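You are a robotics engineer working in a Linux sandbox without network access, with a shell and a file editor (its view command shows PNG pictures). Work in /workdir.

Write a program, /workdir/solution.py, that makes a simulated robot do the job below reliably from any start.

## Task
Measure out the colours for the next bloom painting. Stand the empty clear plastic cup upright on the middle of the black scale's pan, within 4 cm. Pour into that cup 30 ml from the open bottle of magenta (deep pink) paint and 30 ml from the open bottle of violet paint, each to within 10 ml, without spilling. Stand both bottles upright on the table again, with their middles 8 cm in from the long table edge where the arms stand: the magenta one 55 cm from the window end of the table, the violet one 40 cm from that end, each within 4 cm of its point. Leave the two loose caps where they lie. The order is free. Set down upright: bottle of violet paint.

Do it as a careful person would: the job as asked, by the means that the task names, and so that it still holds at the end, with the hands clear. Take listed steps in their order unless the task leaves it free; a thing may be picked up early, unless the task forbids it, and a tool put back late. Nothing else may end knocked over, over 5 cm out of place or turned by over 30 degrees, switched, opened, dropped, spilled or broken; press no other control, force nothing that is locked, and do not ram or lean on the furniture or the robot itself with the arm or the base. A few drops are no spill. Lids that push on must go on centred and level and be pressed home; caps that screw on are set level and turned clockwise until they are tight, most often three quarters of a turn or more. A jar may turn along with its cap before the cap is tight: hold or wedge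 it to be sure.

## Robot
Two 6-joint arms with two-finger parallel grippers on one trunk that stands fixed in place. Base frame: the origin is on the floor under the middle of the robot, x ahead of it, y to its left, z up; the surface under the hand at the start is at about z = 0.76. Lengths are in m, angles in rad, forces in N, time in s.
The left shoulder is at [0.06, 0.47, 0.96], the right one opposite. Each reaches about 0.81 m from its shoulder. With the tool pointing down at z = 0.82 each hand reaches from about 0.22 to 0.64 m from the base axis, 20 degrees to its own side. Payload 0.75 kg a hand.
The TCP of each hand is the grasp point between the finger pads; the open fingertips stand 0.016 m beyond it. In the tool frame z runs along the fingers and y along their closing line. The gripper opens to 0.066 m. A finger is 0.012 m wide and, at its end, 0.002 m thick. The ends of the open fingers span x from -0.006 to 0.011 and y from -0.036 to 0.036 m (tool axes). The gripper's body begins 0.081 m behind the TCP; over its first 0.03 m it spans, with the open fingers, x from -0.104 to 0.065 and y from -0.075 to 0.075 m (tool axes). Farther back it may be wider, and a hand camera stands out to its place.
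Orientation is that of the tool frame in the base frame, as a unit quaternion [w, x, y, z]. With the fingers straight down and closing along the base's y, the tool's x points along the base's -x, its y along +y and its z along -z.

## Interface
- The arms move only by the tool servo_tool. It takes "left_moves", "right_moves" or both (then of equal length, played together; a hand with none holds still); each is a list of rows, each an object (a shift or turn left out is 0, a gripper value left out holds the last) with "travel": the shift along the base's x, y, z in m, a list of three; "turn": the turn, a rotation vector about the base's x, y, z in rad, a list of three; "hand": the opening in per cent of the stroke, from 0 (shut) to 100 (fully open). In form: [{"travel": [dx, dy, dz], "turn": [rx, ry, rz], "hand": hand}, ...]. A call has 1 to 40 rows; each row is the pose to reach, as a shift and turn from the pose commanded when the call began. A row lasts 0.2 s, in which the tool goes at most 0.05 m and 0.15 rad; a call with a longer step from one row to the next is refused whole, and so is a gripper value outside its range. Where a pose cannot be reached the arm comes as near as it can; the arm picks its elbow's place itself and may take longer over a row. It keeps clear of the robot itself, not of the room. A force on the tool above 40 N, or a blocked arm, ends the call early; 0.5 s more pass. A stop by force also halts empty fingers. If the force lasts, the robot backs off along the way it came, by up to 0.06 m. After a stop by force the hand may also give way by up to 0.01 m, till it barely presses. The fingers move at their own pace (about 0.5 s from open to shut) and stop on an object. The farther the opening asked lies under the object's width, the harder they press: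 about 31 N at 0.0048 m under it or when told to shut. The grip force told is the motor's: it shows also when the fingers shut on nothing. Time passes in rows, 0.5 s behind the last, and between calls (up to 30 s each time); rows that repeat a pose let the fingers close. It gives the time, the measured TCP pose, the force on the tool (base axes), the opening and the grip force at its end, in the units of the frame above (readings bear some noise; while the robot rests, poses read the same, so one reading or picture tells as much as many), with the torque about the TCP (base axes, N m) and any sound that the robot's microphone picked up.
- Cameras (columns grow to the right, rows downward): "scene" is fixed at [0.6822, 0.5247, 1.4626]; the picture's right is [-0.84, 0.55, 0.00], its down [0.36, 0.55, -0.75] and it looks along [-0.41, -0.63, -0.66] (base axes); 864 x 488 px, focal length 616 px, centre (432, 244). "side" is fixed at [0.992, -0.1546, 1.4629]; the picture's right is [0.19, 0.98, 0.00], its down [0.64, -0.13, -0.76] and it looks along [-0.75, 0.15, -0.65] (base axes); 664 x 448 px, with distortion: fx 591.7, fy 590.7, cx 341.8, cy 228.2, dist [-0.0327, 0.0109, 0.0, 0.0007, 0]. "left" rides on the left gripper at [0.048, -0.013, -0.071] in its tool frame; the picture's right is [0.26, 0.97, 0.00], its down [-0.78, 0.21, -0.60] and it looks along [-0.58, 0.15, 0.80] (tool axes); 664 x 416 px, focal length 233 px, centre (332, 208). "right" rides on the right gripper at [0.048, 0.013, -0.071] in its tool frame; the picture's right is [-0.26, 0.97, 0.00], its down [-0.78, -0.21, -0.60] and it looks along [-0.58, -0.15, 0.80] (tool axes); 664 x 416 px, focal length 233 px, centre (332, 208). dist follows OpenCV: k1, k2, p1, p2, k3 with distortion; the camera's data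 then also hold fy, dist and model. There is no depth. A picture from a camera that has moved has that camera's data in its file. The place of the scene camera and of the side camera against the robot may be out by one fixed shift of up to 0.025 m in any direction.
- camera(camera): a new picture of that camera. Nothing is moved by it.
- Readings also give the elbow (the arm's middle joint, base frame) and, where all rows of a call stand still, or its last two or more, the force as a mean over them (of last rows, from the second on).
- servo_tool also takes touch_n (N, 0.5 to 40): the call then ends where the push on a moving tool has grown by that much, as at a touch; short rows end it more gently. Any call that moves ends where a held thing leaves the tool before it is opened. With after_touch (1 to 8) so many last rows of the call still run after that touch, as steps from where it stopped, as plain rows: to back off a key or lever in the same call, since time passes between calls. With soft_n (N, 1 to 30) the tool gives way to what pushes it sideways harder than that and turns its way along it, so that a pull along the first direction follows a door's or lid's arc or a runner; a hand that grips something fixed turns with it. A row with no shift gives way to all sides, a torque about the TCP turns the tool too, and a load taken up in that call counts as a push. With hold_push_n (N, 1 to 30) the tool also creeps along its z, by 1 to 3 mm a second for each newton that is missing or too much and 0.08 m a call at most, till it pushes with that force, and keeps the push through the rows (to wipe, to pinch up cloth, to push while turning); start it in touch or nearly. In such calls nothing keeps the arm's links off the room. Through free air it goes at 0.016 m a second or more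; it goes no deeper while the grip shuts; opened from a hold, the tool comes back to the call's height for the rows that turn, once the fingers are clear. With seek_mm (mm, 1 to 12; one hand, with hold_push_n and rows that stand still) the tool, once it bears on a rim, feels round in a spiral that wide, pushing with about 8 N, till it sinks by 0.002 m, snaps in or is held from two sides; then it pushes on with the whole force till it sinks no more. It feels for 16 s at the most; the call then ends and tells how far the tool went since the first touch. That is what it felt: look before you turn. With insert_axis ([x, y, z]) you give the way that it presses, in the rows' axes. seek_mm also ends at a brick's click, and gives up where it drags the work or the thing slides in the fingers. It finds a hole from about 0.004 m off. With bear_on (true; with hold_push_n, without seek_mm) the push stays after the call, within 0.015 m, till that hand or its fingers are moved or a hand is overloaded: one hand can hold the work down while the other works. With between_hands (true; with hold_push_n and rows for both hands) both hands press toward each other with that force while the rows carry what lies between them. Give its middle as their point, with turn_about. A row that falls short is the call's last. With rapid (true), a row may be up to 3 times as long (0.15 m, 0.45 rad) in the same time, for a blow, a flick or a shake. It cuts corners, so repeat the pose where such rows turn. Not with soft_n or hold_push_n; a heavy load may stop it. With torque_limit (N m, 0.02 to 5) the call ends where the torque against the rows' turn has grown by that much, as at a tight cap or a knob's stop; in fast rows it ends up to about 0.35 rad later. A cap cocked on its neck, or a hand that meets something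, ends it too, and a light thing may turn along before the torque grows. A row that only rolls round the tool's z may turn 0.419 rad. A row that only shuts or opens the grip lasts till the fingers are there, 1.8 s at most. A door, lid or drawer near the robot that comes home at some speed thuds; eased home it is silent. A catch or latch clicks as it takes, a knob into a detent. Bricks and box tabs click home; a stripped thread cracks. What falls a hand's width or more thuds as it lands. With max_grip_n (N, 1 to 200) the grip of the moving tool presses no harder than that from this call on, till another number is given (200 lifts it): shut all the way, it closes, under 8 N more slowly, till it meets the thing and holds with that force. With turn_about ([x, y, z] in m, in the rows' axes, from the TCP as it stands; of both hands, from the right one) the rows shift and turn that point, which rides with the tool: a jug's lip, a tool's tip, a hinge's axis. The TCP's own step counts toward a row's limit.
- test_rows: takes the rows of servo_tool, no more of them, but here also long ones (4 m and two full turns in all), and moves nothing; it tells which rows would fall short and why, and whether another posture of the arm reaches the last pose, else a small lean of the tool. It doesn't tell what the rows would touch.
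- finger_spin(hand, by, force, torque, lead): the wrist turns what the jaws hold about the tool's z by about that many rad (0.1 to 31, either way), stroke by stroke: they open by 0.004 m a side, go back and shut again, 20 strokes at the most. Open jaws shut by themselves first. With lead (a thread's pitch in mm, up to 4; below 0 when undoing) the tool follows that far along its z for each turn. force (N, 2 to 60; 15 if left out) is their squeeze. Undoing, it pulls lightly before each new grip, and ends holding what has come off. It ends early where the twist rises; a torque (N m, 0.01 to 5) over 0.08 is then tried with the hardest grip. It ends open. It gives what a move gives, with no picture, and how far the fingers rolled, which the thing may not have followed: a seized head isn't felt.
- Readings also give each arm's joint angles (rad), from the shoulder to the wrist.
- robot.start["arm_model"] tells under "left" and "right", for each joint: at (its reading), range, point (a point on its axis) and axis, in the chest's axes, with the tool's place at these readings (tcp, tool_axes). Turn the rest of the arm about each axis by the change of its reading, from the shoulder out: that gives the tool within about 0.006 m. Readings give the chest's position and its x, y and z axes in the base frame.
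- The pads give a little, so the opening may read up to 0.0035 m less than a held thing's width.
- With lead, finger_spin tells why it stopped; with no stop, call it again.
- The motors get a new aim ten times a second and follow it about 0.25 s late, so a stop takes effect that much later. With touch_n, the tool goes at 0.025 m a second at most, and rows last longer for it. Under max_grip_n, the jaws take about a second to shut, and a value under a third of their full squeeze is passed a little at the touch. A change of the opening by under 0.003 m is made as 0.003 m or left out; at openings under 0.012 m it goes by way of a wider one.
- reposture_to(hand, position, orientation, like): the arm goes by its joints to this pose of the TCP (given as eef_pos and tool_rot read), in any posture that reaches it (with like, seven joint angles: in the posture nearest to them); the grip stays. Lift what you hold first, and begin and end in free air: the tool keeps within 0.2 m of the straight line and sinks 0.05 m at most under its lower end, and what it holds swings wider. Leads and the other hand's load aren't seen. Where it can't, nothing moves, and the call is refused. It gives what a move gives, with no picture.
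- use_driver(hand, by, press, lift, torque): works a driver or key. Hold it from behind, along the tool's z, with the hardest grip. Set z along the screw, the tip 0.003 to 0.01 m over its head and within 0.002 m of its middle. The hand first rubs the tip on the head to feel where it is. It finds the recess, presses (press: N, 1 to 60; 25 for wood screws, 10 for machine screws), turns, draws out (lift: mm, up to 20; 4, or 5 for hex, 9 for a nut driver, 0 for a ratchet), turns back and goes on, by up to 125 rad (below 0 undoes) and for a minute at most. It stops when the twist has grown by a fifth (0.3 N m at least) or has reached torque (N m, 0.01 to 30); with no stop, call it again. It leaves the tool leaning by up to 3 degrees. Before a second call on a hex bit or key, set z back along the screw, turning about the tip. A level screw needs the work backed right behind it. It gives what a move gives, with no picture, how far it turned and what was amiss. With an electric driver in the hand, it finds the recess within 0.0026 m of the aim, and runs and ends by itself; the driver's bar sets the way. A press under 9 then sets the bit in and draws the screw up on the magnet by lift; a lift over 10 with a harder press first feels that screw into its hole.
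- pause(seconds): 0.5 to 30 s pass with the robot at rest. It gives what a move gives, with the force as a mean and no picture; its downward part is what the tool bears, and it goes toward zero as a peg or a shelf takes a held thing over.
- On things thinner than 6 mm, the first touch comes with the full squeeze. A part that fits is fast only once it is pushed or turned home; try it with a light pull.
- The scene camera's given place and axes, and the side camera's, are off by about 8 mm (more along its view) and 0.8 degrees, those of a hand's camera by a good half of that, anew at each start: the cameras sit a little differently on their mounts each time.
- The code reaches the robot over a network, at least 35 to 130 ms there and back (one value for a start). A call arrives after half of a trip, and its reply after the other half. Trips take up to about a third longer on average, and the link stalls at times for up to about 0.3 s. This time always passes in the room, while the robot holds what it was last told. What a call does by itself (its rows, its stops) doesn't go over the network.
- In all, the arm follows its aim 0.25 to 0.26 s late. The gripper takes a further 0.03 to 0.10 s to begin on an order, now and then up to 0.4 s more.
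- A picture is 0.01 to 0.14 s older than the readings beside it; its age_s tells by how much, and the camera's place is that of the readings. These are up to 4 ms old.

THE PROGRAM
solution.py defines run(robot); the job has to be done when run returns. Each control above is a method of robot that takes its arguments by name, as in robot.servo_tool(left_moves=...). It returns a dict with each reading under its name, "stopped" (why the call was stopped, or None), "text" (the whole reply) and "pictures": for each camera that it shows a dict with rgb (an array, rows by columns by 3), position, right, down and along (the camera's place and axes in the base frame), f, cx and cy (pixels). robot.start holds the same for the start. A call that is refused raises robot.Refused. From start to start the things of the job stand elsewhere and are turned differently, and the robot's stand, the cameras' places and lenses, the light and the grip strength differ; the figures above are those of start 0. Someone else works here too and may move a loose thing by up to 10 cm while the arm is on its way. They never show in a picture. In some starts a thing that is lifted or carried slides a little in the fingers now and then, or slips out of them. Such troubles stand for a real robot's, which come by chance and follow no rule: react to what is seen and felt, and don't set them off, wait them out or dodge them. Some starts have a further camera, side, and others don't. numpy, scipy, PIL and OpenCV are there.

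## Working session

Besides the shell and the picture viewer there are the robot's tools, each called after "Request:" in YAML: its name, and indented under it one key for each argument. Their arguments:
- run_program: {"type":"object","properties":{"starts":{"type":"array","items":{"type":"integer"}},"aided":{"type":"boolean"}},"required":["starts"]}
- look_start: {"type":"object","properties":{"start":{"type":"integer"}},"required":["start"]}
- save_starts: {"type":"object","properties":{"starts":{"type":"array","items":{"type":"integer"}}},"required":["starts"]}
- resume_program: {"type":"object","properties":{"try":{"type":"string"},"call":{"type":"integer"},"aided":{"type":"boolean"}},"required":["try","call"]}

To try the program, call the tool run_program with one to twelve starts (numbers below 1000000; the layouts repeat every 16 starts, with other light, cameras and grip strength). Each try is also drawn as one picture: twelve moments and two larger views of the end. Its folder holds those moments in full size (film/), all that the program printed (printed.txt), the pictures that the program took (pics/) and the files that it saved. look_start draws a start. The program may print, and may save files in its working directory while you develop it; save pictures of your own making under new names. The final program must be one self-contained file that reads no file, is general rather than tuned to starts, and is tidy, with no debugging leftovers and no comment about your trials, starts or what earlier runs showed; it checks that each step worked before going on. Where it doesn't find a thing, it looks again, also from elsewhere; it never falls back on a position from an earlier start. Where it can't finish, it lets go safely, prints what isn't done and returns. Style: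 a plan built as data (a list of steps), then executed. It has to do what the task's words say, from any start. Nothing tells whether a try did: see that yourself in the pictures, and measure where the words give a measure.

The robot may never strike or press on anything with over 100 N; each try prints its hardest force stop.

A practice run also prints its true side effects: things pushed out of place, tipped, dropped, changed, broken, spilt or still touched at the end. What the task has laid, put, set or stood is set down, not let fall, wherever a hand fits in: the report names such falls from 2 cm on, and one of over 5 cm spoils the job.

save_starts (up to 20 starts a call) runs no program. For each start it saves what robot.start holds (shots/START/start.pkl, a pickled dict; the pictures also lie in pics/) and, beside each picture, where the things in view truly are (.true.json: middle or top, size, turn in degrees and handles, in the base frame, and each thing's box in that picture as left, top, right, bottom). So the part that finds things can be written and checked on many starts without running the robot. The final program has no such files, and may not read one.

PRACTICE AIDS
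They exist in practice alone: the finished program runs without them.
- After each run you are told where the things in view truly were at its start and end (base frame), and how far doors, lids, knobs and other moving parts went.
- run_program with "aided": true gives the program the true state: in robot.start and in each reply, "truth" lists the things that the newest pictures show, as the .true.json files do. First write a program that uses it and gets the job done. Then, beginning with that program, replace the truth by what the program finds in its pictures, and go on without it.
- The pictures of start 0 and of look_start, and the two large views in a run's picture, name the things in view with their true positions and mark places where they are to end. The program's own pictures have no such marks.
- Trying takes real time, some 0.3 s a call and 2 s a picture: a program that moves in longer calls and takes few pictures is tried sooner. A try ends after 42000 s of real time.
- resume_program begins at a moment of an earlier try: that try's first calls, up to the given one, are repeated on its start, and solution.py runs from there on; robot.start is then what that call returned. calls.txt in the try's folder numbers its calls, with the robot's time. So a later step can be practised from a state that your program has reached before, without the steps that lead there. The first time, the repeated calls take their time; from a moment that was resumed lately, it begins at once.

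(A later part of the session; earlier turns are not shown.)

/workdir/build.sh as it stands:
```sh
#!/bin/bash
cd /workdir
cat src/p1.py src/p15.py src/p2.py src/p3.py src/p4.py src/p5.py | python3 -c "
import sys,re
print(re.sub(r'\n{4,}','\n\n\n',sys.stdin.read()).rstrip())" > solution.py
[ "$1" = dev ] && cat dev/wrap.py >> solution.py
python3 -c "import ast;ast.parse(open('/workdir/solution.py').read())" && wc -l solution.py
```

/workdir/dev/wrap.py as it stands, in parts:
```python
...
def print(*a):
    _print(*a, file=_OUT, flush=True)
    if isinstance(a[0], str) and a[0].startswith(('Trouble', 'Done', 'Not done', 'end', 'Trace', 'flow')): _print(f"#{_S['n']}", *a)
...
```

```bash
cd /workdir; cat src/p5.py
```

```text
# ---------------------------------------------------------------- the steps

# Holds are tool poses in the thing's frame, each with a cost. Bend is the side to which the wrist is bent.
# The hand looks from each standoff, and from the last it must be lined up to within slack before it closes in.
Grip = namedtuple("Grip", "holds bend opening force widths standoffs slack lift")
CUP_WALL = Pose(np.array([0.032, 0, 0.055]), about(1, math.radians(8)) @ pointing(math.pi / 2, math.pi / 2))
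CUP_GRIP = Grip(holds=[(CUP_WALL, 0), (Pose(CUP_WALL.p, CUP_WALL.R @ about(2, math.pi)), 0)],
                bend=1, opening=60, force=10, widths=(0.0012, 0.012),
                standoffs=(0.1, 0.07, 0.045), slack=(0.01, 0.008, 0.014), lift=0.085)
BOTTLE_GRIP = Grip(holds=[(Pose(np.array([0, 0, 0.07]), pointing(0, math.radians(pitch))), cost)
                          for pitch, cost in ((26, 0), (34, 0.5), (42, 2))],
                   bend=-1, opening=100, force=200, widths=(0.04, 0.056),
                   standoffs=(0.095, 0.07, 0.045), slack=(0.008, 0.004, 0.008), lift=0.09)
GRIPS = {"cup": CUP_GRIP, **dict.fromkeys(PAINTS, BOTTLE_GRIP)}
IN_FINGERS = {"cup": 0.4, **dict.fromkeys(PAINTS, 0.22)}            # least score of a thing between the fingers
HIGHEST_HOLD = 0.088                                 # over a bottle's foot
NECK_WIDTHS = (0.015, 0.04)                          # the opening where a bottle has sunk to its shoulder or neck
OVER_BOTTLES = BOTTLE_HEIGHT + 0.05
SPINS = np.radians(np.arange(0, 360, 7.5))
LOOKOUTS = [(0.28, 0.21, 1.1, 88), (0.3, 0.34, 1.08, 80), (0.34, 0.15, 1.1, 75)]      # x, y outward, z, pitch

MOUTH = np.array([0, 0, BOTTLE_HEIGHT])
MOUTH_OVER_RIM, MOUTH_SHORT = 0.055, 0.006           # the mouth of a level bottle, from the middle of the cup's rim
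POISED, FIRST_TILT, LAST_TILT = np.radians([45, 66, 108])
POURING_PITCHES = {10: 0, 17: 0, 24: 1}              # of the hand in degrees, each with a cost
ROLL_STEP, ROLL_BACK = math.radians(1.7), 0.39


def spun(pose, spins):
    """The pose turned about the vertical through its own origin by each of the angles."""
    return Pose(np.broadcast_to(pose.p, np.shape(spins) + (3,)), about(2, spins) @ pose.R)


def backed(pose, distance):
    return Pose(pose.p - distance * pose.R[..., 2], pose.R)


def rolled(pose, angle):
    return Pose(pose.p, pose.R @ about(2, angle))


def righted(pose):
    """The least turn that brings the pose's z upright, applied to its axes."""
    axis = np.cross(pose.R[:, 2], UP)
    return turn(unit(axis) * math.atan2(np.linalg.norm(axis), pose.R[2, 2])) @ pose.R


def holds_load(arm):
    return arm.load is not None and GRIPS[arm.load].widths[0] < arm.opening < GRIPS[arm.load].widths[1]


def tilt_of(pose):
    return math.acos(np.clip(pose.R[2, 2], -1, 1))


class Job:
    """What is known and done so far, and the steps that a plan can name."""

    def __init__(self, robot):
        self.robot, self.readings = robot, dict(robot.start)
        self.arms = {hand: Arm(robot, hand, self.readings) for hand in SIDE}
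        self.eyes = Eyes(robot, self.arms)
        self.where = self.eyes.where
        self.poured, self.weight_before = dict.fromkeys(PAINTS, 0), {}
        self.taken_from, self.lookout = {}, 0

    def room(self, arm, without=(), floor=CLUTTER):
        """What an arm has to keep clear of."""
        sizes = {"cup": (CUP_RIM, CUP_HEIGHT), **dict.fromkeys(PAINTS, (BOTTLE_RADIUS, BOTTLE_HEIGHT))}
        posts = [[*self.where[name].p[:2], radius, self.where[name].p[2] + height]
                 for name, (radius, height) in sizes.items() if name not in without and self.eyes.stands(name)]
        other = self.other(arm)
        spheres = other.spheres()
        if other.load:
            spheres = np.vstack([spheres, moved_spheres(chain(other.pose, other.grasp), LOAD_SPHERES[other.load])])
        wall = self.eyes.corner.p[1] + 0.04 if self.eyes.corner else -1.0
        return Room(TABLE_Z + floor, wall, np.vstack([ROBOT_POSTS] + posts), spheres)

    def other(self, arm):
        return self.arms["left" if arm.hand == "right" else "right"]

    def holder(self, name):
        return next(arm for arm in self.arms.values() if arm.load == name)

    def travel(self, arm, target, opening):
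        if arm.load:
            raise Trouble(f"the {arm.hand} hand still holds the {arm.load}")
        room = self.room(arm)
        if not is_free(arm.hand, target, room, FULL_OPENING * opening / 100):
            raise Trouble(f"there is no room for the {arm.hand} hand where it is to go")
        for joints in swing_way(arm, target, room):
            arm.swing(joints, opening)

    def retire(self, arm):
        """Takes an empty hand to the lookout in turn, or to the next one that is free."""
        for x, y, z, pitch in np.roll(LOOKOUTS, -self.lookout, axis=0):
            lookout = Pose(np.array([x, -SIDE[arm.hand] * y, z]), pointing(0, math.radians(pitch)))
            target = backward(arm.hand, lookout, 1)
            if is_free(arm.hand, target, self.room(arm), FULL_OPENING):
                break
        if np.abs(arm.joints - target).max() > 0.1 or arm.opening < 0.9 * FULL_OPENING:
            self.travel(arm, target, 100)

    def goal(self, name):
        """Where a thing is to stand; a bottle leaves a finger's breadth to the scale."""
        if name == "cup":
            return standing(*placed(self.where["scale"], PAN))
        spot = placed(self.eyes.corner, [FROM_EDGE, FROM_END[name], 0])
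        spots = spot + grid(ticks(0.015, 0.003), ticks(0.015, 0.003), [0])
        crowding = [max(self.eyes.inside_scale(standing(*p)) + BOTTLE_RADIUS + 0.03, 0) for p in spots]
        return standing(*spots[np.argmin(2 * np.array(crowding) + np.linalg.norm(spots - spot, axis=1))])

    def in_place(self, name):
        if not (self.eyes.corner and self.eyes.stands(name)):
            return False
        return apart(self.where[name], self.goal(name)) < PLACE_TOLERANCE

    # Looking round

    def survey(self):
        """Finds the things and the table's corner, from other lookouts if need be."""
        names = missing = ["scale", "magenta", "violet", "cup", "edge"]
        if not self.eyes.mount:
            for hand in SIDE:
                self.eyes.view(hand)
        for _ in LOOKOUTS:
            for arm in self.arms.values():
                self.retire(arm)
            views = [self.eyes.view(camera) for camera in self.eyes.fixed + list(SIDE)]
            unseen = self.eyes.locate(names, views, witnesses=1)
            missing = [name for name in missing if name in unseen]
            if not self.eyes.corner and "edge" not in unseen and "scale" not in unseen:
                self.eyes.measure_table(views)
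            if self.eyes.corner and set(missing) <= {"edge"}:
                return
            self.lookout += 1
        raise Trouble("cannot see the " + (", ".join(missing) or "window end of the table"))

    def glance(self):
        """Notes where the standing things are now, and gives the names of those that were not seen."""
        return self.eyes.locate([name for name in ("scale", *LOOSE) if not self.eyes.is_held(name)], self.onlookers())

    def onlookers(self):
        empty_hands = [hand for hand, arm in self.arms.items() if not arm.load]
        return [self.eyes.view(camera) for camera in self.eyes.fixed + empty_hands]

    # Taking and setting down

    def stances(self, arm, name, place, hold):
        """The strain of having the hand on a thing at this place, backed off from it and lifted, for each spin."""
        grip = GRIPS[name]
        at = chain(spun(place, SPINS), hold)
        poses = [at, backed(at, grip.standoffs[0] / 2), backed(at, grip.standoffs[0]), shifted(at, UP * grip.lift)]
        room = self.room(arm, [name], LOW_THINGS if name != "cup" else 0)._replace(spheres=np.zeros((0, 4)))
        opening = FULL_OPENING * grip.opening / 100
        postures = [backward(arm.hand, pose, grip.bend) for pose in poses]
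        return np.mean([strain(margins(arm.hand, joints, room, opening)) for joints in postures], axis=0)

    def choose_hold(self, name):
        """The arm and the hold with which a thing is best taken, and later set down."""
        grip, places, choices = GRIPS[name], (self.where[name], self.goal(name)), []
        for arm in self.arms.values():
            for hold, cost in grip.holds:
                taking, setting = (self.stances(arm, name, place, hold) for place in places)
                first, last = (backward(arm.hand, chain(spun(place, SPINS), hold), grip.bend) for place in places)
                turning = np.nan_to_num(np.abs(first[:, None] - last)[..., 3:].sum(-1))
                twisting = np.nan_to_num(np.abs(first[:, 3::2]).sum(1))
                costs = cost + taking + (setting + 0.2 * turning).min(1) + 0.1 * twisting
                choices.append((costs.min(), arm, chain(standing(0, 0, 0, SPINS[costs.argmin()]), hold)))
        cost, arm, hold = min(choices, key=lambda choice: choice[0])
        if cost >= 25:
            raise Trouble(f"no hand can get at the {name}")
        return arm, hold

    def pick(self, name):
        self.glance()
        grip, (arm, hold) = GRIPS[name], self.choose_hold(name)
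        self.retire(self.other(arm))
        ready = backed(chain(self.where[name], hold), grip.standoffs[0])
        self.travel(arm, backward(arm.hand, ready, grip.bend), grip.opening)
        self.close_in(arm, name, hold)
        arm.load, self.taken_from[name] = name, self.where[name]
        arm.grip(0, grip.force)
        self.check_hold(arm)
        arm.line(shifted(arm.pose, UP * grip.lift))
        self.check_firm(arm)

    def close_in(self, arm, name, hold):
        """Brings the open fingers round a thing, steering by the hand's own camera."""
        grip, thing = GRIPS[name], self.where[name]
        for standoff, nearer in zip(grip.standoffs, grip.standoffs[1:] + (0,)):
            for _ in range(5):
                seen = self.eyes.seen_ahead(arm, name, thing)
                if seen is None:
                    del self.where[name]
                    raise Trouble(f"the {name} is not where it was")
                thing = chain(arm.pose, seen)
                if (np.abs(backed(chain(seen, hold), standoff).p) < (0.025 if nearer else grip.slack)).all():
                    break
                arm.reach(backed(chain(thing, hold), standoff))
            else:
                raise Trouble(f"the hand does not line up with the {name}")
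            arm.reach(backed(chain(thing, hold), nearer))
        score, grasp = between_fingers(self.eyes.view(arm.hand), name, inverse(hold), 0.012)
        if score < IN_FINGERS[name]:
            raise Trouble(f"the {name} is not between the fingers")
        aside = (grasp.p - inverse(hold).p) * [0, 1, 0]
        if abs(aside[1]) > grip.slack[1]:
            arm.reach(shifted(arm.pose, arm.pose.R @ aside))
        arm.grasp = arm.first_grasp = shifted(grasp, -aside)

    def check_hold(self, arm):
        """Makes sure that the load is still held, and notes how it lies between the fingers now."""
        if not holds_load(arm):
            raise Trouble(f"the {arm.load} is not held")
        view = self.eyes.view(arm.hand)
        score, grasp = between_fingers(view, arm.load, arm.first_grasp, 0.004)
        if score >= IN_FINGERS[arm.load]:
            arm.grasp = grasp
        return view

    def check_firm(self, arm):
        """Makes sure that the load has not slid so far that another slide would lose it."""
        self.check_hold(arm)
        if arm.load in PAINTS and inverse(arm.grasp).p[2] > HIGHEST_HOLD:
            raise Trouble(f"the {arm.load} has slid in the fingers")

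    def sight_load(self, arm, names=()):
        """The load's true pose, and which of the names are not to be seen."""
        own, views = self.check_hold(arm), self.onlookers()
        if arm.load == "cup":
            unseen = self.eyes.locate(["scale"], [own] + views)
            self.where["cup"] = chain(self.eyes.true_tool(own), arm.grasp)
        else:
            self.eyes.expect_load(arm, views)
            unseen = self.eyes.locate(["scale", *names, arm.load], views)
        return self.where[arm.load], unseen

    @staticmethod
    def shift_load(arm, now, wanted):
        """Moves the hand so that its load, now truly at one pose, comes to the other."""
        arm.reach(chain(chain(wanted, inverse(now)), arm.pose))

    def place(self, name):
        self.set_down(self.holder(name), lambda: self.goal(name))

    def set_down(self, arm, spot):
        """Stands the load on the place that spot gives; it is asked anew after every look."""
        name, grip, hold = arm.load, GRIPS[arm.load], inverse(arm.grasp)
        self.glance()
        self.retire(self.other(arm))
        costs = self.stances(arm, name, spot(), hold)
        targets = chain(spun(shifted(spot(), UP * grip.lift), SPINS), hold)
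        costs += 0.2 * np.nan_to_num(np.abs(backward(arm.hand, targets, grip.bend) - arm.joints)[:, 3:].sum(1))
        if costs.min() >= 25 or not self.eyes.has_room(name, spot()):
            raise Trouble(f"there is no room to set the {name} down")
        arm.follow(carry_way(arm, Pose(targets.p[costs.argmin()], targets.R[costs.argmin()]), self.room(arm)), 0.6)
        now, _ = self.sight_load(arm)
        for _ in range(3):
            self.shift_load(arm, now, Pose(spot().p + UP * 0.028, righted(now)))
            now, unseen = self.sight_load(arm)
            if apart(now, spot()) < 0.009 and tilt_of(now) < (0.07 if name in PAINTS else 0.15):
                break
        if name in unseen or tilt_of(now) > 0.25:
            raise Trouble(f"the {name} is not seen to hang upright")
        arm.touch_down(now.p[2] - spot().p[2])
        self.where[name] = standing(*now.p[:2], spot().p[2])
        self.release(arm)

    @staticmethod
    def release(arm):
        grip, arm.load = GRIPS[arm.load], None
        arm.grip(grip.opening)
        arm.line(backed(arm.pose, grip.standoffs[0]))

    # After trouble

    def recover(self):
        """Frees the hands after a step has failed."""
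        self.lookout += 1
        for arm in self.arms.values():
            with contextlib.suppress(Trouble):
                arm.call(self.robot.pause, seconds=0.5)
                if holds_load(arm):
                    self.unload(arm)
                elif arm.load or arm.pose.p[2] < TABLE_Z + OVER_BOTTLES:
                    self.withdraw(arm)

    @staticmethod
    def withdraw(arm):
        """Draws a hand back and up from a failed hold; a bottle that hangs by its neck is first let down."""
        if arm.load in PAINTS and NECK_WIDTHS[0] < arm.opening <= NECK_WIDTHS[1]:
            arm.touch_down(arm.pose.p[2] - TABLE_Z - BOTTLE_HEIGHT)
        arm.grip(GRIPS[arm.load].opening if arm.load else 100 * arm.opening / FULL_OPENING)
        arm.load = None
        arm.line(backed(arm.pose, 0.06))
        arm.line(shifted(arm.pose, UP * max(TABLE_Z + OVER_BOTTLES - arm.pose.p[2], 0)))

    def unload(self, arm):
        """Sets a load down at its goal or where it was taken from, at the nearer of the two if it can."""
        name = arm.load
        spots = [lambda: self.goal(name), lambda: self.taken_from[name]]
        near, far = sorted(spots, key=lambda spot: apart(spot(), arm.pose))
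        arm.line(shifted(arm.pose, UP * 0.02))
        try:
            self.set_down(arm, near)
        except Trouble:
            if not holds_load(arm):
                raise
            self.set_down(arm, far)

    def give_up(self):
        """Stands any load on what is under it and takes the hands away."""
        for arm in self.arms.values():
            with contextlib.suppress(Trouble):
                now = chain(arm.pose, arm.grasp) if holds_load(arm) else None
                if now and self.eyes.has_room(arm.load, now):
                    self.shift_load(arm, now, Pose(now.p, righted(now)))
                    arm.touch_down(now.p[2] - self.eyes.settled(arm.load, now).p[2])
                    self.release(arm)
                self.retire(arm)

    # Pouring

    def pouring_pose(self, grasp, axes, roll):
        """The tool's pose, before it rolls, from which that roll brings the mouth over the cup."""
        level = axes @ about(2, roll)
        way = unit((level @ grasp.R[:, 2]) * [1, 1, 0])
        mouth = self.where["cup"].p + UP * (CUP_HEIGHT + MOUTH_OVER_RIM) - MOUTH_SHORT * way
        return Pose(mouth - level @ placed(grasp, MOUTH), axes)

    @staticmethod
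    def roll_for(grasp, axes, sense, tilt):
        """The roll from these axes, in that sense, at which the bottle is tipped that far."""
        rolls = sense * np.radians(np.arange(0, 150))
        return np.interp(tilt, np.maximum.accumulate(np.arccos((axes @ about(2, rolls) @ grasp.R)[:, 2, 2])), rolls)

    def choose_pour(self, arm):
        """The axes and the sense of roll for the pour, and the joint angles from which the other hand watches."""
        room, choices = self.room(arm, floor=LOW_THINGS)._replace(spheres=np.zeros((0, 4))), []
        for yaw, pitch, sense in grid(SPINS, list(POURING_PITCHES), [-1, 1]):
            axes = pointing(yaw, math.radians(pitch))
            rolls = self.roll_for(arm.grasp, axes, sense, np.array([POISED, FIRST_TILT, math.pi / 2, LAST_TILT]))
            joints = backward(arm.hand, rolled(self.pouring_pose(arm.grasp, axes, rolls[2]), rolls), -1)
            if np.abs(np.diff(joints, axis=0)).max() < 1:
                cost = strain(margins(arm.hand, joints, room, arm.opening)).mean() + POURING_PITCHES[pitch]
                cost += (sense == SIDE[arm.hand]) + 0.1 * np.abs(joints[0] - arm.joints)[3:].sum()
                choices.append((cost, axes, sense, joints))
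        for cost, axes, sense, joints in sorted(choices, key=lambda choice: choice[0])[:8]:
            watch = self.choose_watch(arm, joints) if cost < 25 else None
            if watch is not None:
                return axes, sense, watch
        raise Trouble(f"there is no way to pour the {arm.load} and watch the scale")

    def choose_watch(self, pourer, postures):
        """Joint angles at which the other hand's camera sees the display, the cup and the bottle."""
        arm, scale, random, count = self.other(pourer), self.where["scale"], np.random.default_rng(self.lookout), 12000
        bottles = chain(forward(pourer.hand, postures), pourer.grasp)
        level = Pose(bottles.p[2], bottles.R[2])
        display = placed(scale, DISPLAY + grid([-0.013, 0.013], [-0.031, 0.031], [0]))
        cup = placed(self.where["cup"], rings([(CUP_FOOT, 0), (CUP_RIM, CUP_HEIGHT)])[::12])
        bottle = placed(level, [[0, 0, z] for z in (BOTTLE_HEIGHT, 0.13, 0.11, 0.04, 0.01)])
        points = np.vstack([display, cup, bottle, placed(scale, grid([-0.1, 0.1], [-0.08, 0.08], [PAN[2]]))])
        weights = np.repeat([2, 0.5, 1, 0.4], [4, 6, 5, 4])

        focus = (display.mean(0) + 2 * bottle[0]) / 3
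        bearing, rise, reach, twist = random.uniform([0, 0.35, 0.2, 0], [math.tau, 1.2, 0.36, math.tau], (count, 4)).T
        toward = about(2, bearing) @ about(1, rise) @ WRIST_TO_TOOL @ about(2, twist)
        axes = toward @ about(0, random.uniform(-0.7, -0.1, count)) @ about(1, random.uniform(-0.6, 0.6, count))
        camera = Pose(focus - reach[:, None] * toward[..., 2], axes)
        mount = self.eyes.camera_in_tool(arm.hand)
        joints = backward(arm.hand, chain(camera, inverse(mount)), 1)

        lens = View(arm.hand, self.robot.start["pictures"][arm.hand])
        lens.pose = standing(0, 0, 0)
        pixels = lens.project((points - camera.p[:, None]) @ camera.R)
        clear = np.minimum(pixels, lens.size - pixels).min(-1)
        for hull in both_fingers(FINGER_HULL, 0):
            clear = np.minimum(clear, -depth_inside(convex_outline(lens.project(placed(inverse(mount), hull))), pixels))
        fair = np.flatnonzero((clear[:, :4].min(1) > 25) & (joints > JOINT_LOW).all(1) & (joints < JOINT_HIGH).all(1))
        eyes, joints, clear = camera.p[fair], joints[fair], clear[fair]

        hands = arm_spheres(pourer.hand, postures[[0, 2]], pourer.opening).reshape(-1, 4)
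        loads = moved_spheres(bottles, LOAD_SPHERES[pourer.load]).reshape(-1, 4)
        standers = [moved_spheres(self.where[name], LOAD_SPHERES[name]) for name in PAINTS if name != pourer.load]
        open_view = sight_gaps(eyes, points, np.vstack([hands[len(hands) // 2:]] + standers))
        standers.append(moved_spheres(self.where["cup"], CUP_SPHERES))
        open_view[:, :4] = sight_gaps(eyes, display, np.vstack([hands, loads] + standers))
        unseen = (1 - np.clip(clear / 40, 0, 1) * np.clip(open_view / 0.02 + 0.2, 0, 1)) @ weights
        sight = eyes - display.mean(0)
        coarseness = (sight ** 2).sum(1) / np.maximum(sight[:, 2], 0.01)
        room = self.room(arm)._replace(spheres=np.vstack([hands, loads]) + [0, 0, 0, 0.01])
        costs = unseen + 6 * coarseness + strain(margins(arm.hand, joints, room, 0))
        costs += 0.15 * np.abs(joints - arm.joints).sum(1) + 100 * (open_view[:, :4].min(1) < 0.008)
        return joints[costs.argmin()] if costs.min(initial=100) < 100 else None

    def pour(self, name):
        arm = self.holder(name)
        self.check_cup()
        axes, sense, watch = self.choose_pour(arm)

        def stance(tilt):
            pose = self.pouring_pose(arm.grasp, axes, self.roll_for(arm.grasp, axes, sense, math.pi / 2))
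            return rolled(pose, self.roll_for(arm.grasp, axes, sense, tilt))

        arm.follow(carry_way(arm, shifted(stance(POISED), UP * 0.03), self.room(arm)), 0.6)
        poised = arm.pose
        self.check_firm(arm)
        self.travel(self.other(arm), watch, 0)
        try:
            for tries in range(6):
                now, unseen = self.sight_load(arm, ["cup"])
                if unseen or not self.in_place("cup"):
                    raise Trouble("cannot see the bottle over the cup on the pan")
                wanted = chain(stance(FIRST_TILT), arm.grasp)
                if np.linalg.norm(placed(wanted, MOUTH) - placed(now, MOUTH)) < 0.007 + 0.001 * tries:
                    true_axes = now.R @ arm.grasp.R.T
                    return self.dose(arm, sense, abs(self.roll_for(arm.grasp, true_axes, sense, LAST_TILT)))
                self.shift_load(arm, now, wanted)
            raise Trouble("the bottle does not come to rest over the cup")
        finally:
            if holds_load(arm):
                arm.line(poised)

    def check_cup(self):
        if {"scale", "cup"} & set(self.glance()) or not self.in_place("cup"):
            raise Trouble("the cup is not on the middle of the pan")

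    def dose(self, arm, sense, roll_left):
        """Lets paint run till the scale shows the dose, and tops up if it settles short of that."""
        paint, gauge = arm.load, Gauge(self.eyes, [self.other(arm).hand] + self.eyes.fixed)
        grams = gauge.steady_grams()
        before = self.weight_before.setdefault(paint, grams)
        for _ in range(3):
            self.poured[paint] = grams - before
            if self.is_dosed(paint) or roll_left < ROLL_BACK:
                break
            try:
                roll_left = self.trickle(arm, sense, roll_left, gauge, [grams], before + DOSE) + ROLL_BACK
            finally:
                arm.roll(-sense * ROLL_BACK)
            arm.call(self.robot.pause, seconds=2)
            grams = gauge.steady_grams()
        self.poured[paint] = grams - before
        if not self.is_dosed(paint):
            raise Trouble(f"only {self.poured[paint]} g of {paint} came out")

    @staticmethod
    def trickle(arm, sense, roll_left, gauge, weights, target):
        """Tips the bottle a step farther whenever the flow flags, till the paint under way will make up the target."""
        since_step = 0
        while weights[-1] + min(weights[-1] - weights[-5:][0], 5) < target:
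            patience = 8 if weights[-1] > weights[0] else 1
            if since_step >= patience and weights[-1] - weights[-patience] < 2:
                if roll_left < 0 or weights[-1] >= target - 3:
                    break
                arm.roll(sense * ROLL_STEP)
                roll_left, since_step = roll_left - ROLL_STEP, 0
            weights.append(gauge.grams())
            since_step += 1
            if weights[-1] < weights[0] - 4 or not holds_load(arm):
                raise Trouble("the cup or the bottle is gone")
        return roll_left

    def is_dosed(self, paint):
        return self.poured[paint] >= DOSE - SHORTFALL


# ------------------------------------------------------------------ the plan

ROUNDS = 12                                          # of looking, planning and doing


def make_plan(job):
    """The steps that are still to be done."""
    plan = []
    if not job.in_place("cup"):
        plan += [("pick", "cup"), ("place", "cup")]
    for paint in PAINTS:
        if not job.is_dosed(paint):
            plan += [("pick", paint), ("pour", paint), ("place", paint)]
        elif not job.in_place(paint):
            plan += [("pick", paint), ("place", paint)]
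    return plan


def run(robot):
    job = Job(robot)
    for _ in range(ROUNDS):
        try:
            job.survey()
            plan = make_plan(job)
            if not plan:
                print("Done:", ", ".join(f"{grams} g of {paint}" for paint, grams in job.poured.items()), "in the cup.")
                return
            for action, name in plan:
                getattr(job, action)(name)
        except Trouble as trouble:
            print(f"Trouble: {trouble}.")
            job.recover()
    job.give_up()
    print("Not done:", ", ".join(f"{action} the {name}" for action, name in make_plan(job)) or "the last check")
```

```bash
cd /workdir; ./build.sh dev; cat dev/wrap.py
```

```text
1619 solution.py


# ======================= DEV ONLY =======================
import pickle, time as _time, traceback
np.set_printoptions(suppress=True, linewidth=200, precision=3)
_OUT = open('dev.txt', 'w'); _print = print
def print(*a):
    _print(*a, file=_OUT, flush=True)
    if isinstance(a[0], str) and a[0].startswith(('Trouble', 'Done', 'Not done', 'end', 'Trace', 'flow')): _print(f"#{_S['n']}", *a)
_N = {'cup': 'mixing cup', 'scale': 'paint scale', 'violet': 'bottle of violet paint', 'magenta': 'bottle of magenta paint'}
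_TRUTH, _LOG, _S = {}, [], {'t': 0, 'n': 0}
def _true(name):
    t = _TRUTH.get(_N.get(name))
    return None if t is None else t
def _centre(name, pose):
    return placed(pose, [0, 0, {'cup': CUP_HEIGHT, 'scale': 0.018}.get(name, BOTTLE_HEIGHT) / 2])
def _err(name, pose):
    t = _true(name)
    if t is None: return f'{name} {_centre(name, pose).round(3)} t{math.degrees(tilt_of(pose)):.0f}'
    return f"{name} err{((_centre(name, pose) - t['centre']) * 1e3).round().astype(int)} t{math.degrees(tilt_of(pose)):.0f}/{t.get('tilt')}"
class _Robot:
    def __init__(s, r):
        s.r, s.start, s.Refused = r, r.start, r.Refused
        for t in r.start.get('truth', []): _TRUTH[t['name']] = t
    def __getattr__(s, k):
        f = getattr(s.r, k)
        def g(**a):
            _S['n'] += 1
            c0 = _time.process_time(); reply = f(**a)
            for t in reply.get('truth') or []: _TRUTH[t['name']] = t
            _S['t'] = reply.get('time_s', _S['t'])
            _LOG.append((_S['n'], k, c0, {x: y for x, y in a.items() if 'moves' not in x}, {x: y for x, y in reply.items() if x not in ('pictures', 'text')}))
            if reply.get('stopped') or 'out of reach' in reply['text']: print('   !!', _S['n'], k, reply['text'][:300])
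            return reply
        return g
def _hook(cls, name, after=None, before=None):
    f = getattr(cls, name)
    def g(*a, **k):
        if before: before(*a, **k)
        r = f(*a, **k)
        if after: after(r, *a, **k)
        return r
    setattr(cls, name, g)
for _m in ('survey', 'pick', 'place', 'pour'):
    _hook(Job, _m, before=lambda j, n=None, _m=_m: print(f"#{_S['n']} t={_S['t']:.0f} {_m} {n}"))
_hook(Eyes, 'locate', lambda r, e, names, views, *a, **k: print(f"  #{_S['n']} loc", '; '.join(_err(n, e.where[n]) for n in names if n not in r and n != 'edge'), 'UNSEEN ' + str(r) if r else ''))
_hook(Eyes, 'measure_table', lambda r, e, v: print('  corner', e.corner and (e.corner.p.round(3), round(math.degrees(math.atan2(e.corner.R[1, 0], e.corner.R[0, 0])), 1))))
_hook(Eyes, 'seen_ahead', lambda r, e, a, n, x: print(f"  #{_S['n']} ahead", a.hand, n, r and ((r.p * 1e3).round().astype(int), _err(n, chain(a.pose, r)))))
_bf = between_fingers
def between_fingers(v, n, g, play):
    sc, p = _bf(v, n, g, play); d = chain(p, inverse(g)); t = _true(n) or {}
    print(f"  #{_S['n']} fingers {n} {sc:.2f}", (d.p * 1e3).round().astype(int), round(math.degrees(turn_vector(d.R)[1])), 'open', v.opening, t.get('foot_top_z'), t.get('tilt'))
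    return sc, p
_tr = Job.trickle
def _trickle(arm, sense, tilt, gauge, weights, target):
    t0 = _S['t']; roll = arm.roll
    def r(a): roll(a); marks.append((len(weights), round(math.degrees(tilt - ROLL_STEP * (len(marks) + 1)))))
    marks = []; arm.roll = r
    try: return _tr(arm, sense, tilt, gauge, weights, target)
    finally:
        del arm.roll; k = next((i for i, w in enumerate(weights) if w > weights[0]), len(weights) - 1); m = dict(marks)
        print('  weights', gauge.camera, ' '.join((f'[{m[i]}]' if i in m else '') + str(w) for i, w in enumerate(weights) if i >= k - 1))
Job.trickle = staticmethod(_trickle)
_rd = read_display
def read_display(v, s):
    m = _rd(v, s); _LOG.append((_S['n'], 'ocr', int(m.argmax()), float(m.max()), float(np.sort(m)[-2]))); return m
_hook(Gauge, 'steady_grams', lambda r, g: print(f"  #{_S['n']} steady", r, _LOG[-1][3:]))
_hook(Arm, 'follow', lambda r, a, path, *x, **k: _LOG.append((_S['n'], 'follow', a.hand, a.load, a.goal.copy(), a.order.copy(), a.joints, a.lead.copy(), a.trim.copy())))
_hook(Arm, 'reach', lambda r, a, t, *x, **k: print(f"  #{_S['n']} reach miss", ((a.pose.p - t.p) * 1e3).round().astype(int), round(math.degrees(distance_and_angle(a.pose, t)[1]), 1)))
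_hook(Arm, 'touch_down', lambda r, a, h: print(f"  #{_S['n']} touched", round(h, 3), _true(a.load) and (_true(a.load)['foot_top_z'], _true(a.load)['tilt'])))
_hook(Eyes, 'view', lambda v, e, c: _LOG.append((_S['n'], 'view', c, dict(pose=tuple(v.pose), tool=v.tool and tuple(v.tool), blockers=v.blockers, covers=v.covers, where={k: tuple(p) for k, p in e.where.items()}, held={h: (a.load, a.grasp and tuple(a.grasp)) for h, a in e.arms.items()}))))
_run = run
def run(robot):
    try:
        _run(_Robot(robot))
    except Exception:
        print('Trace ' + traceback.format_exc()[-500:])
    print(f"end #{_S['n']} t={_S['t']:.0f} cpu={_time.process_time():.0f}")
    pickle.dump(_LOG, open('log.pkl', 'wb'))
```

Request:
run_program:
  starts: [118]

```text
start 118: the program ran to its end; ended at 280 s after 381 calls; force stops 0; side effects: none; picture: runs/023_start118/film.png
truly, at the start (base frame, m): mixing cup middle [0.411, 0.298, 0.796], turned -91.0 degrees; paint scale pan top [0.428, 0.101, 0.778], turned -90.0 degrees; bottle of magenta paint middle [0.302, 0.279, 0.834], turned -96.0 degrees; front of the table top [0.39, -0.17, 0.76], turned -90.0 degrees; bottle of violet paint middle [0.468, -0.217, 0.834], turned -86.0 degrees; paint scale tare button middle [0.324, 0.046, 0.779], slid to -0.0 (shut 0.0, open 0.002); paint scale middle [0.41, 0.101, 0.769], turned -90.0 degrees; lid middle [0.35, 0.4, 0.769], turned -90.0 degrees; lid middle [0.35, -0.35, 0.769], turned -90.0 degrees
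truly, at the end (base frame, m): mixing cup middle [0.422, 0.101, 0.814], turned -97.0 degrees; paint scale pan top [0.428, 0.101, 0.778], turned -90.0 degrees; bottle of magenta paint middle [0.332, -0.088, 0.834], turned -139.0 degrees; front of the table top [0.39, -0.17, 0.76], turned -90.0 degrees; bottle of violet paint middle [0.335, -0.233, 0.834], turned -63.0 degrees; lid middle [0.35, -0.35, 0.769], turned -90.0 degrees; lid middle [0.35, 0.4, 0.769], turned -90.0 degrees; spirit level middle [0.535, -0.279, 0.786], turned -90.0 degrees; paint scale middle [0.41, 0.101, 0.769], turned -90.0 degrees; paint scale tare button middle [0.324, 0.046, 0.779], slid to -0.0 (shut 0.0, open 0.002)
truly, parts that move: paint scale tare button slides from 0 (shut) to 2 (open) mm: -0 at the start, -0 to -0 on the way, -0 at the end; paint tray turns from 0 (shut) to 360 (open) degrees: 0 at the start, 0 to 0 on the way, 0 at the end; medium pump slides from 0 (shut) to 13 (open) mm: -0 at the start, -0 to -0 on the way, -0 at the end; dial turns from 0 (shut) to 355 (open) degrees: 0 at the start, 0 to 0 on the way, 0 at the end; blower switch slides from 0 (shut) to 14 (open) mm: 0 at the start, 0 to 0 on the way, 0 at the end; gas knob of the torch turns from 0 (shut) to 90 (open) degrees: 0 at the start, 0 to 0 on the way, 0 at the end
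#240 Trouble: the magenta is not where it was.
#381 Done: 35 g of violet, 34 g of magenta in the cup.
#381 end #381 t=280 cpu=29
```

View /workdir/runs/023_start118/film.png

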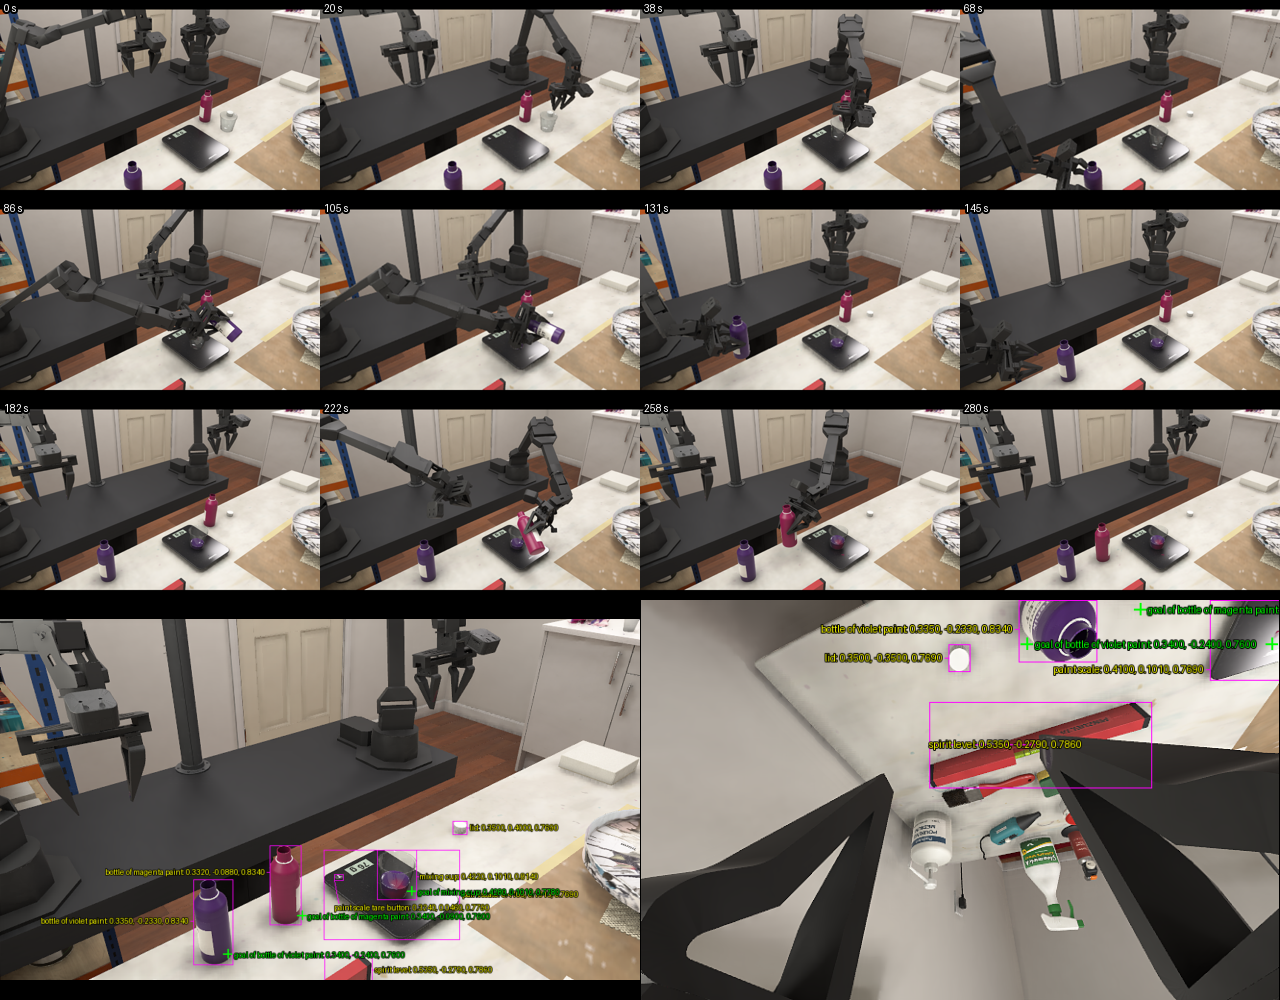

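```bash
cd /workdir; cut -c1-230 runs/023_start118/dev.txt | grep -v "reach miss"
```

```text
#0 t=0 survey None
  #11 loc scale [0.41  0.089 0.769] t0; magenta [0.298 0.266 0.834] t0; violet [ 0.468 -0.224  0.834] t0; cup [0.408 0.285 0.796] t0 
  corner (array([ 0.259, -0.645,  0.76 ]), 0.3)
#11 t=8 pick cup
  #15 loc scale [0.411 0.09  0.769] t0; violet [ 0.469 -0.223  0.834] t0; magenta [0.3   0.266 0.834] t0; cup [0.409 0.286 0.796] t0 
  #17 ahead left cup (array([-18, -16, 174]), 'cup [0.425 0.294 0.779] t3')
  #19 ahead left cup (array([  1, -24, 126]), 'cup [0.422 0.294 0.78 ] t2')
  #21 ahead left cup (array([  1, -23, 101]), 'cup [0.421 0.295 0.781] t3')
  #23 fingers cup 0.69 [ 2  2 -3] 0 open 0.04 None None
  #25 fingers cup 0.77 [-7  0 -1] 2 open 0.0025 None None
  #27 fingers cup 0.76 [-6  2 -2] 4 open 0.0025 None None
#27 t=31 place cup
  #30 loc scale [0.41  0.092 0.769] t0; violet [ 0.468 -0.222  0.834] t0; magenta [0.297 0.272 0.834] t0 
  #32 fingers cup 0.60 [-6  1 -3] -2 open 0.0025 None None
  #35 loc scale [0.411 0.09  0.769] t0 
  #37 fingers cup 0.61 [-6  3 -7] 3 open 0.0025 None None
  #40 loc scale [0.411 0.09  0.769] t0 
  #48 touched 0.032 None
#50 t=50 pick violet
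  #54 loc scale [0.41  0.09  0.769] t0; violet [ 0.468 -0.224  0.834] t0; magenta [0.299 0.267 0.834] t0; cup [0.421 0.091 0.814] t0 
  #60 ahead right violet (array([ 57, -29, 125]), 'violet [ 0.49  -0.235  0.838] t4')
  #62 ahead right violet (array([ 66,   3, 101]), 'violet [ 0.488 -0.236  0.835] t4')
  #64 ahead right violet (array([68,  2, 73]), 'violet [ 0.485 -0.237  0.834] t4')
  #66 fingers violet 0.69 [-2  0  1] 0 open 0.0661 None None
  #68 fingers violet 0.67 [-1  0  0] 0 open 0.0498 None None
  #70 fingers violet 0.69 [-1  0  0] 0 open 0.0498 None None
#70 t=72 pour violet
  #73 loc scale [0.411 0.09  0.769] t0; magenta [0.299 0.266 0.834] t0; cup [0.421 0.089 0.814] t0 
  #75 fingers violet 0.54 [-2 -1  0] -1 open 0.0498 None None
  #77 fingers violet 0.56 [-2 -1  0] 0 open 0.0498 None None
  #80 loc scale [0.409 0.09  0.769] t0; cup [0.421 0.089 0.814] t0; violet [0.479 0.105 0.936] t42 
  #82 fingers violet 0.60 [-4 -2  1] 0 open 0.0498 None None
  #85 loc scale [0.409 0.089 0.769] t0; cup [0.421 0.088 0.814] t0; violet [0.494 0.109 0.921] t67 
  #87 fingers violet 0.62 [-3 -2  1] 0 open 0.0498 None None
  #90 loc scale [0.41  0.094 0.769] t0; cup [0.422 0.092 0.814] t0; violet [0.503 0.107 0.907] t64 
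  #94 steady 7 (0.9480741024017334, 0.8503376245498657)
  weights left [31]7 [29]9 10 11 11 12 12 13 13 14 15 15 16 16 17 17 18 18 19 19 20 20 20 21 21 21 22 22 22 23 23 23 24 24 24 25 25 25 26 26 26 26 27 27 27 27 [28]29 30 30 31 31 32 32 33 34 34 35 35 36 36 36 37 37 38 38 38 39 39 3
  #200 steady 42 (0.94781893491745, 0.8804903030395508)
#201 t=122 place violet
  #204 loc scale [0.409 0.09  0.769] t0; magenta [0.299 0.266 0.834] t0; cup [0.421 0.09  0.814] t0 
  #207 fingers violet 0.67 [-1  0  0] 0 open 0.0498 None None
  #210 loc scale [0.411 0.089 0.769] t0; violet [ 0.32  -0.245  0.922] t4 
  #212 fingers violet 0.66 [-1  0  0] 0 open 0.0498 None None
  #215 loc scale [0.411 0.09  0.769] t0; violet [ 0.338 -0.243  0.864] t1 
  #220 touched 0.03 None
#222 t=145 pick magenta
  #226 loc scale [0.411 0.091 0.769] t0; violet [ 0.337 -0.241  0.834] t0; magenta [0.3   0.267 0.834] t0; cup [0.422 0.091 0.814] t0 
  #234 ahead left magenta (array([ 42, -12, 123]), 'magenta [0.29  0.26  0.854] t4')
  #236 ahead left magenta (array([72, -2, 95]), 'magenta [0.286 0.265 0.85 ] t5')
  #238 ahead left magenta (array([58,  8, 84]), 'magenta [0.29  0.263 0.848] t6')
  #240 ahead left magenta None
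Trouble: the magenta is not where it was.
#243 t=171 survey None
  #252 loc scale [0.41  0.092 0.769] t0; magenta [0.335 0.258 0.834] t0; violet [ 0.335 -0.24   0.834] t0; cup [0.423 0.094 0.814] t0 
#252 t=182 pick magenta
  #256 loc scale [0.41  0.092 0.769] t0; violet [ 0.335 -0.24   0.834] t0; magenta [0.335 0.258 0.834] t0; cup [0.421 0.091 0.814] t0 
  #260 ahead left magenta (array([ 37, -12, 127]), 'magenta [0.325 0.25  0.853] t6')
  #262 ahead left magenta (array([65,  4, 99]), 'magenta [0.325 0.252 0.85 ] t6')
  #264 ahead left magenta (array([65,  3, 75]), 'magenta [0.326 0.254 0.849] t6')
  #266 fingers magenta 0.50 [-2  4  0] 1 open 0.0661 None None
  #269 fingers magenta 0.39 [-1  4 -1] 1 open 0.0468 None None
  #271 fingers magenta 0.44 [-3  4  0] 0 open 0.0468 None None
#271 t=204 pour magenta
  #274 loc scale [0.411 0.092 0.769] t0; violet [ 0.336 -0.241  0.834] t0; cup [0.421 0.091 0.814] t0 
  #276 fingers magenta 0.32 [-9  4 -4] 0 open 0.0468 None None
  #278 fingers magenta 0.31 [-8  4 -3] -1 open 0.0468 None None
  #281 loc scale [0.411 0.091 0.769] t0; cup [0.422 0.092 0.814] t0; magenta [0.528 0.06  0.932] t49 
  #283 fingers magenta 0.41 [-3  4  0] 0 open 0.0468 None None
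  #286 loc scale [0.412 0.091 0.769] t0; cup [0.423 0.092 0.814] t0; magenta [0.496 0.057 0.9  ] t66 
  #289 fingers magenta 0.41 [-4  4  0] 0 open 0.0468 None None
  #292 loc scale [0.412 0.091 0.769] t0; cup [0.423 0.092 0.814] t0; magenta [0.497 0.055 0.906] t66 
  #296 steady 42 (0.9537853002548218, 0.8800480365753174)
  weights right [23]42 [22]55 57 59 60 62 63 64 65 67 68 69 70 71 72 73
  #350 steady 76 (0.9523078799247742, 0.9169509410858154)
#351 t=250 place magenta
  #354 loc scale [0.411 0.092 0.769] t0; violet [ 0.337 -0.239  0.834] t0; cup [0.422 0.093 0.814] t0 
  #357 fingers magenta 0.36 [ 2  4 -2] 0 open 0.0465 None None
  #360 loc scale [0.41  0.09  0.769] t0; magenta [ 0.357 -0.088  0.917] t3 
  #363 fingers magenta 0.28 [ 1  4 -2] 0 open 0.0465 None None
  #366 loc scale [0.41  0.09  0.769] t0; magenta [ 0.333 -0.094  0.862] t1 
  #372 touched 0.028 None
#374 t=273 survey None
  #381 loc scale [0.41  0.091 0.769] t0; magenta [ 0.331 -0.097  0.834] t0; violet [ 0.335 -0.241  0.834] t0; cup [0.421 0.092 0.814] t0 
Done: 35 g of violet, 34 g of magenta in the cup.
end #381 t=280 cpu=29
```

```bash
cd /workdir; export OMP_NUM_THREADS=1 OPENBLAS_NUM_THREADS=1; cat dev/show.py | head -40; python3 dev/show.py 23:118 234 236 238 240; python3 - <<'E'
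import pickle,numpy as np
L=pickle.load(open('/workdir/runs/023_start118/log.pkl','rb'))
for e in L:
    if 232<=e[0]<=243 and e[1] in('servo_tool','pause','reposture_to'):
        r=e[4]; print(e[0],e[1],r['time_s'],r['left_eef_pos'],r['left_force'],r['left_opening'],r.get('sound'))
E
```

```text
# python3 dev/show.py run n n n ...  -> dev/m1.png
exec(open('/workdir/dev/common.py').read())
r=Run(sys.argv[1]); ns=[min(r.file,key=lambda k:abs(k-int(n)+.1)) for n in sys.argv[2:]]
mont([r.file[n] for n in ns],3 if len(ns)>4 else 2,'/workdir/dev/m1.png',560 if len(ns)>4 else 700,[f'{n}' for n in ns])
232 servo_tool 159.5 [0.49, 0.2486, 1.1349] [12.3, -5.5, 1.0] 0.0661 None
233 servo_tool 162.8 [0.277, 0.3499, 0.8707] [4.2, -0.5, 5.9] 0.0661 None
235 servo_tool 164.6 [0.2749, 0.3231, 0.8796] [9.0, 3.4, -11.4] 0.0661 None
237 servo_tool 166.4 [0.2751, 0.3052, 0.864] [-8.4, 2.2, 6.1] 0.0661 None
239 servo_tool 168.2 [0.2798, 0.3028, 0.8594] [-4.1, -2.3, 8.0] 0.0661 None
241 pause 169.5 [0.2802, 0.3028, 0.8595] [-5.7, -0.4, 7.8] 0.0661 None
243 pause 170.7 [0.2804, 0.3029, 0.8596] [-4.7, -1.5, 8.4] 0.0661 None
```

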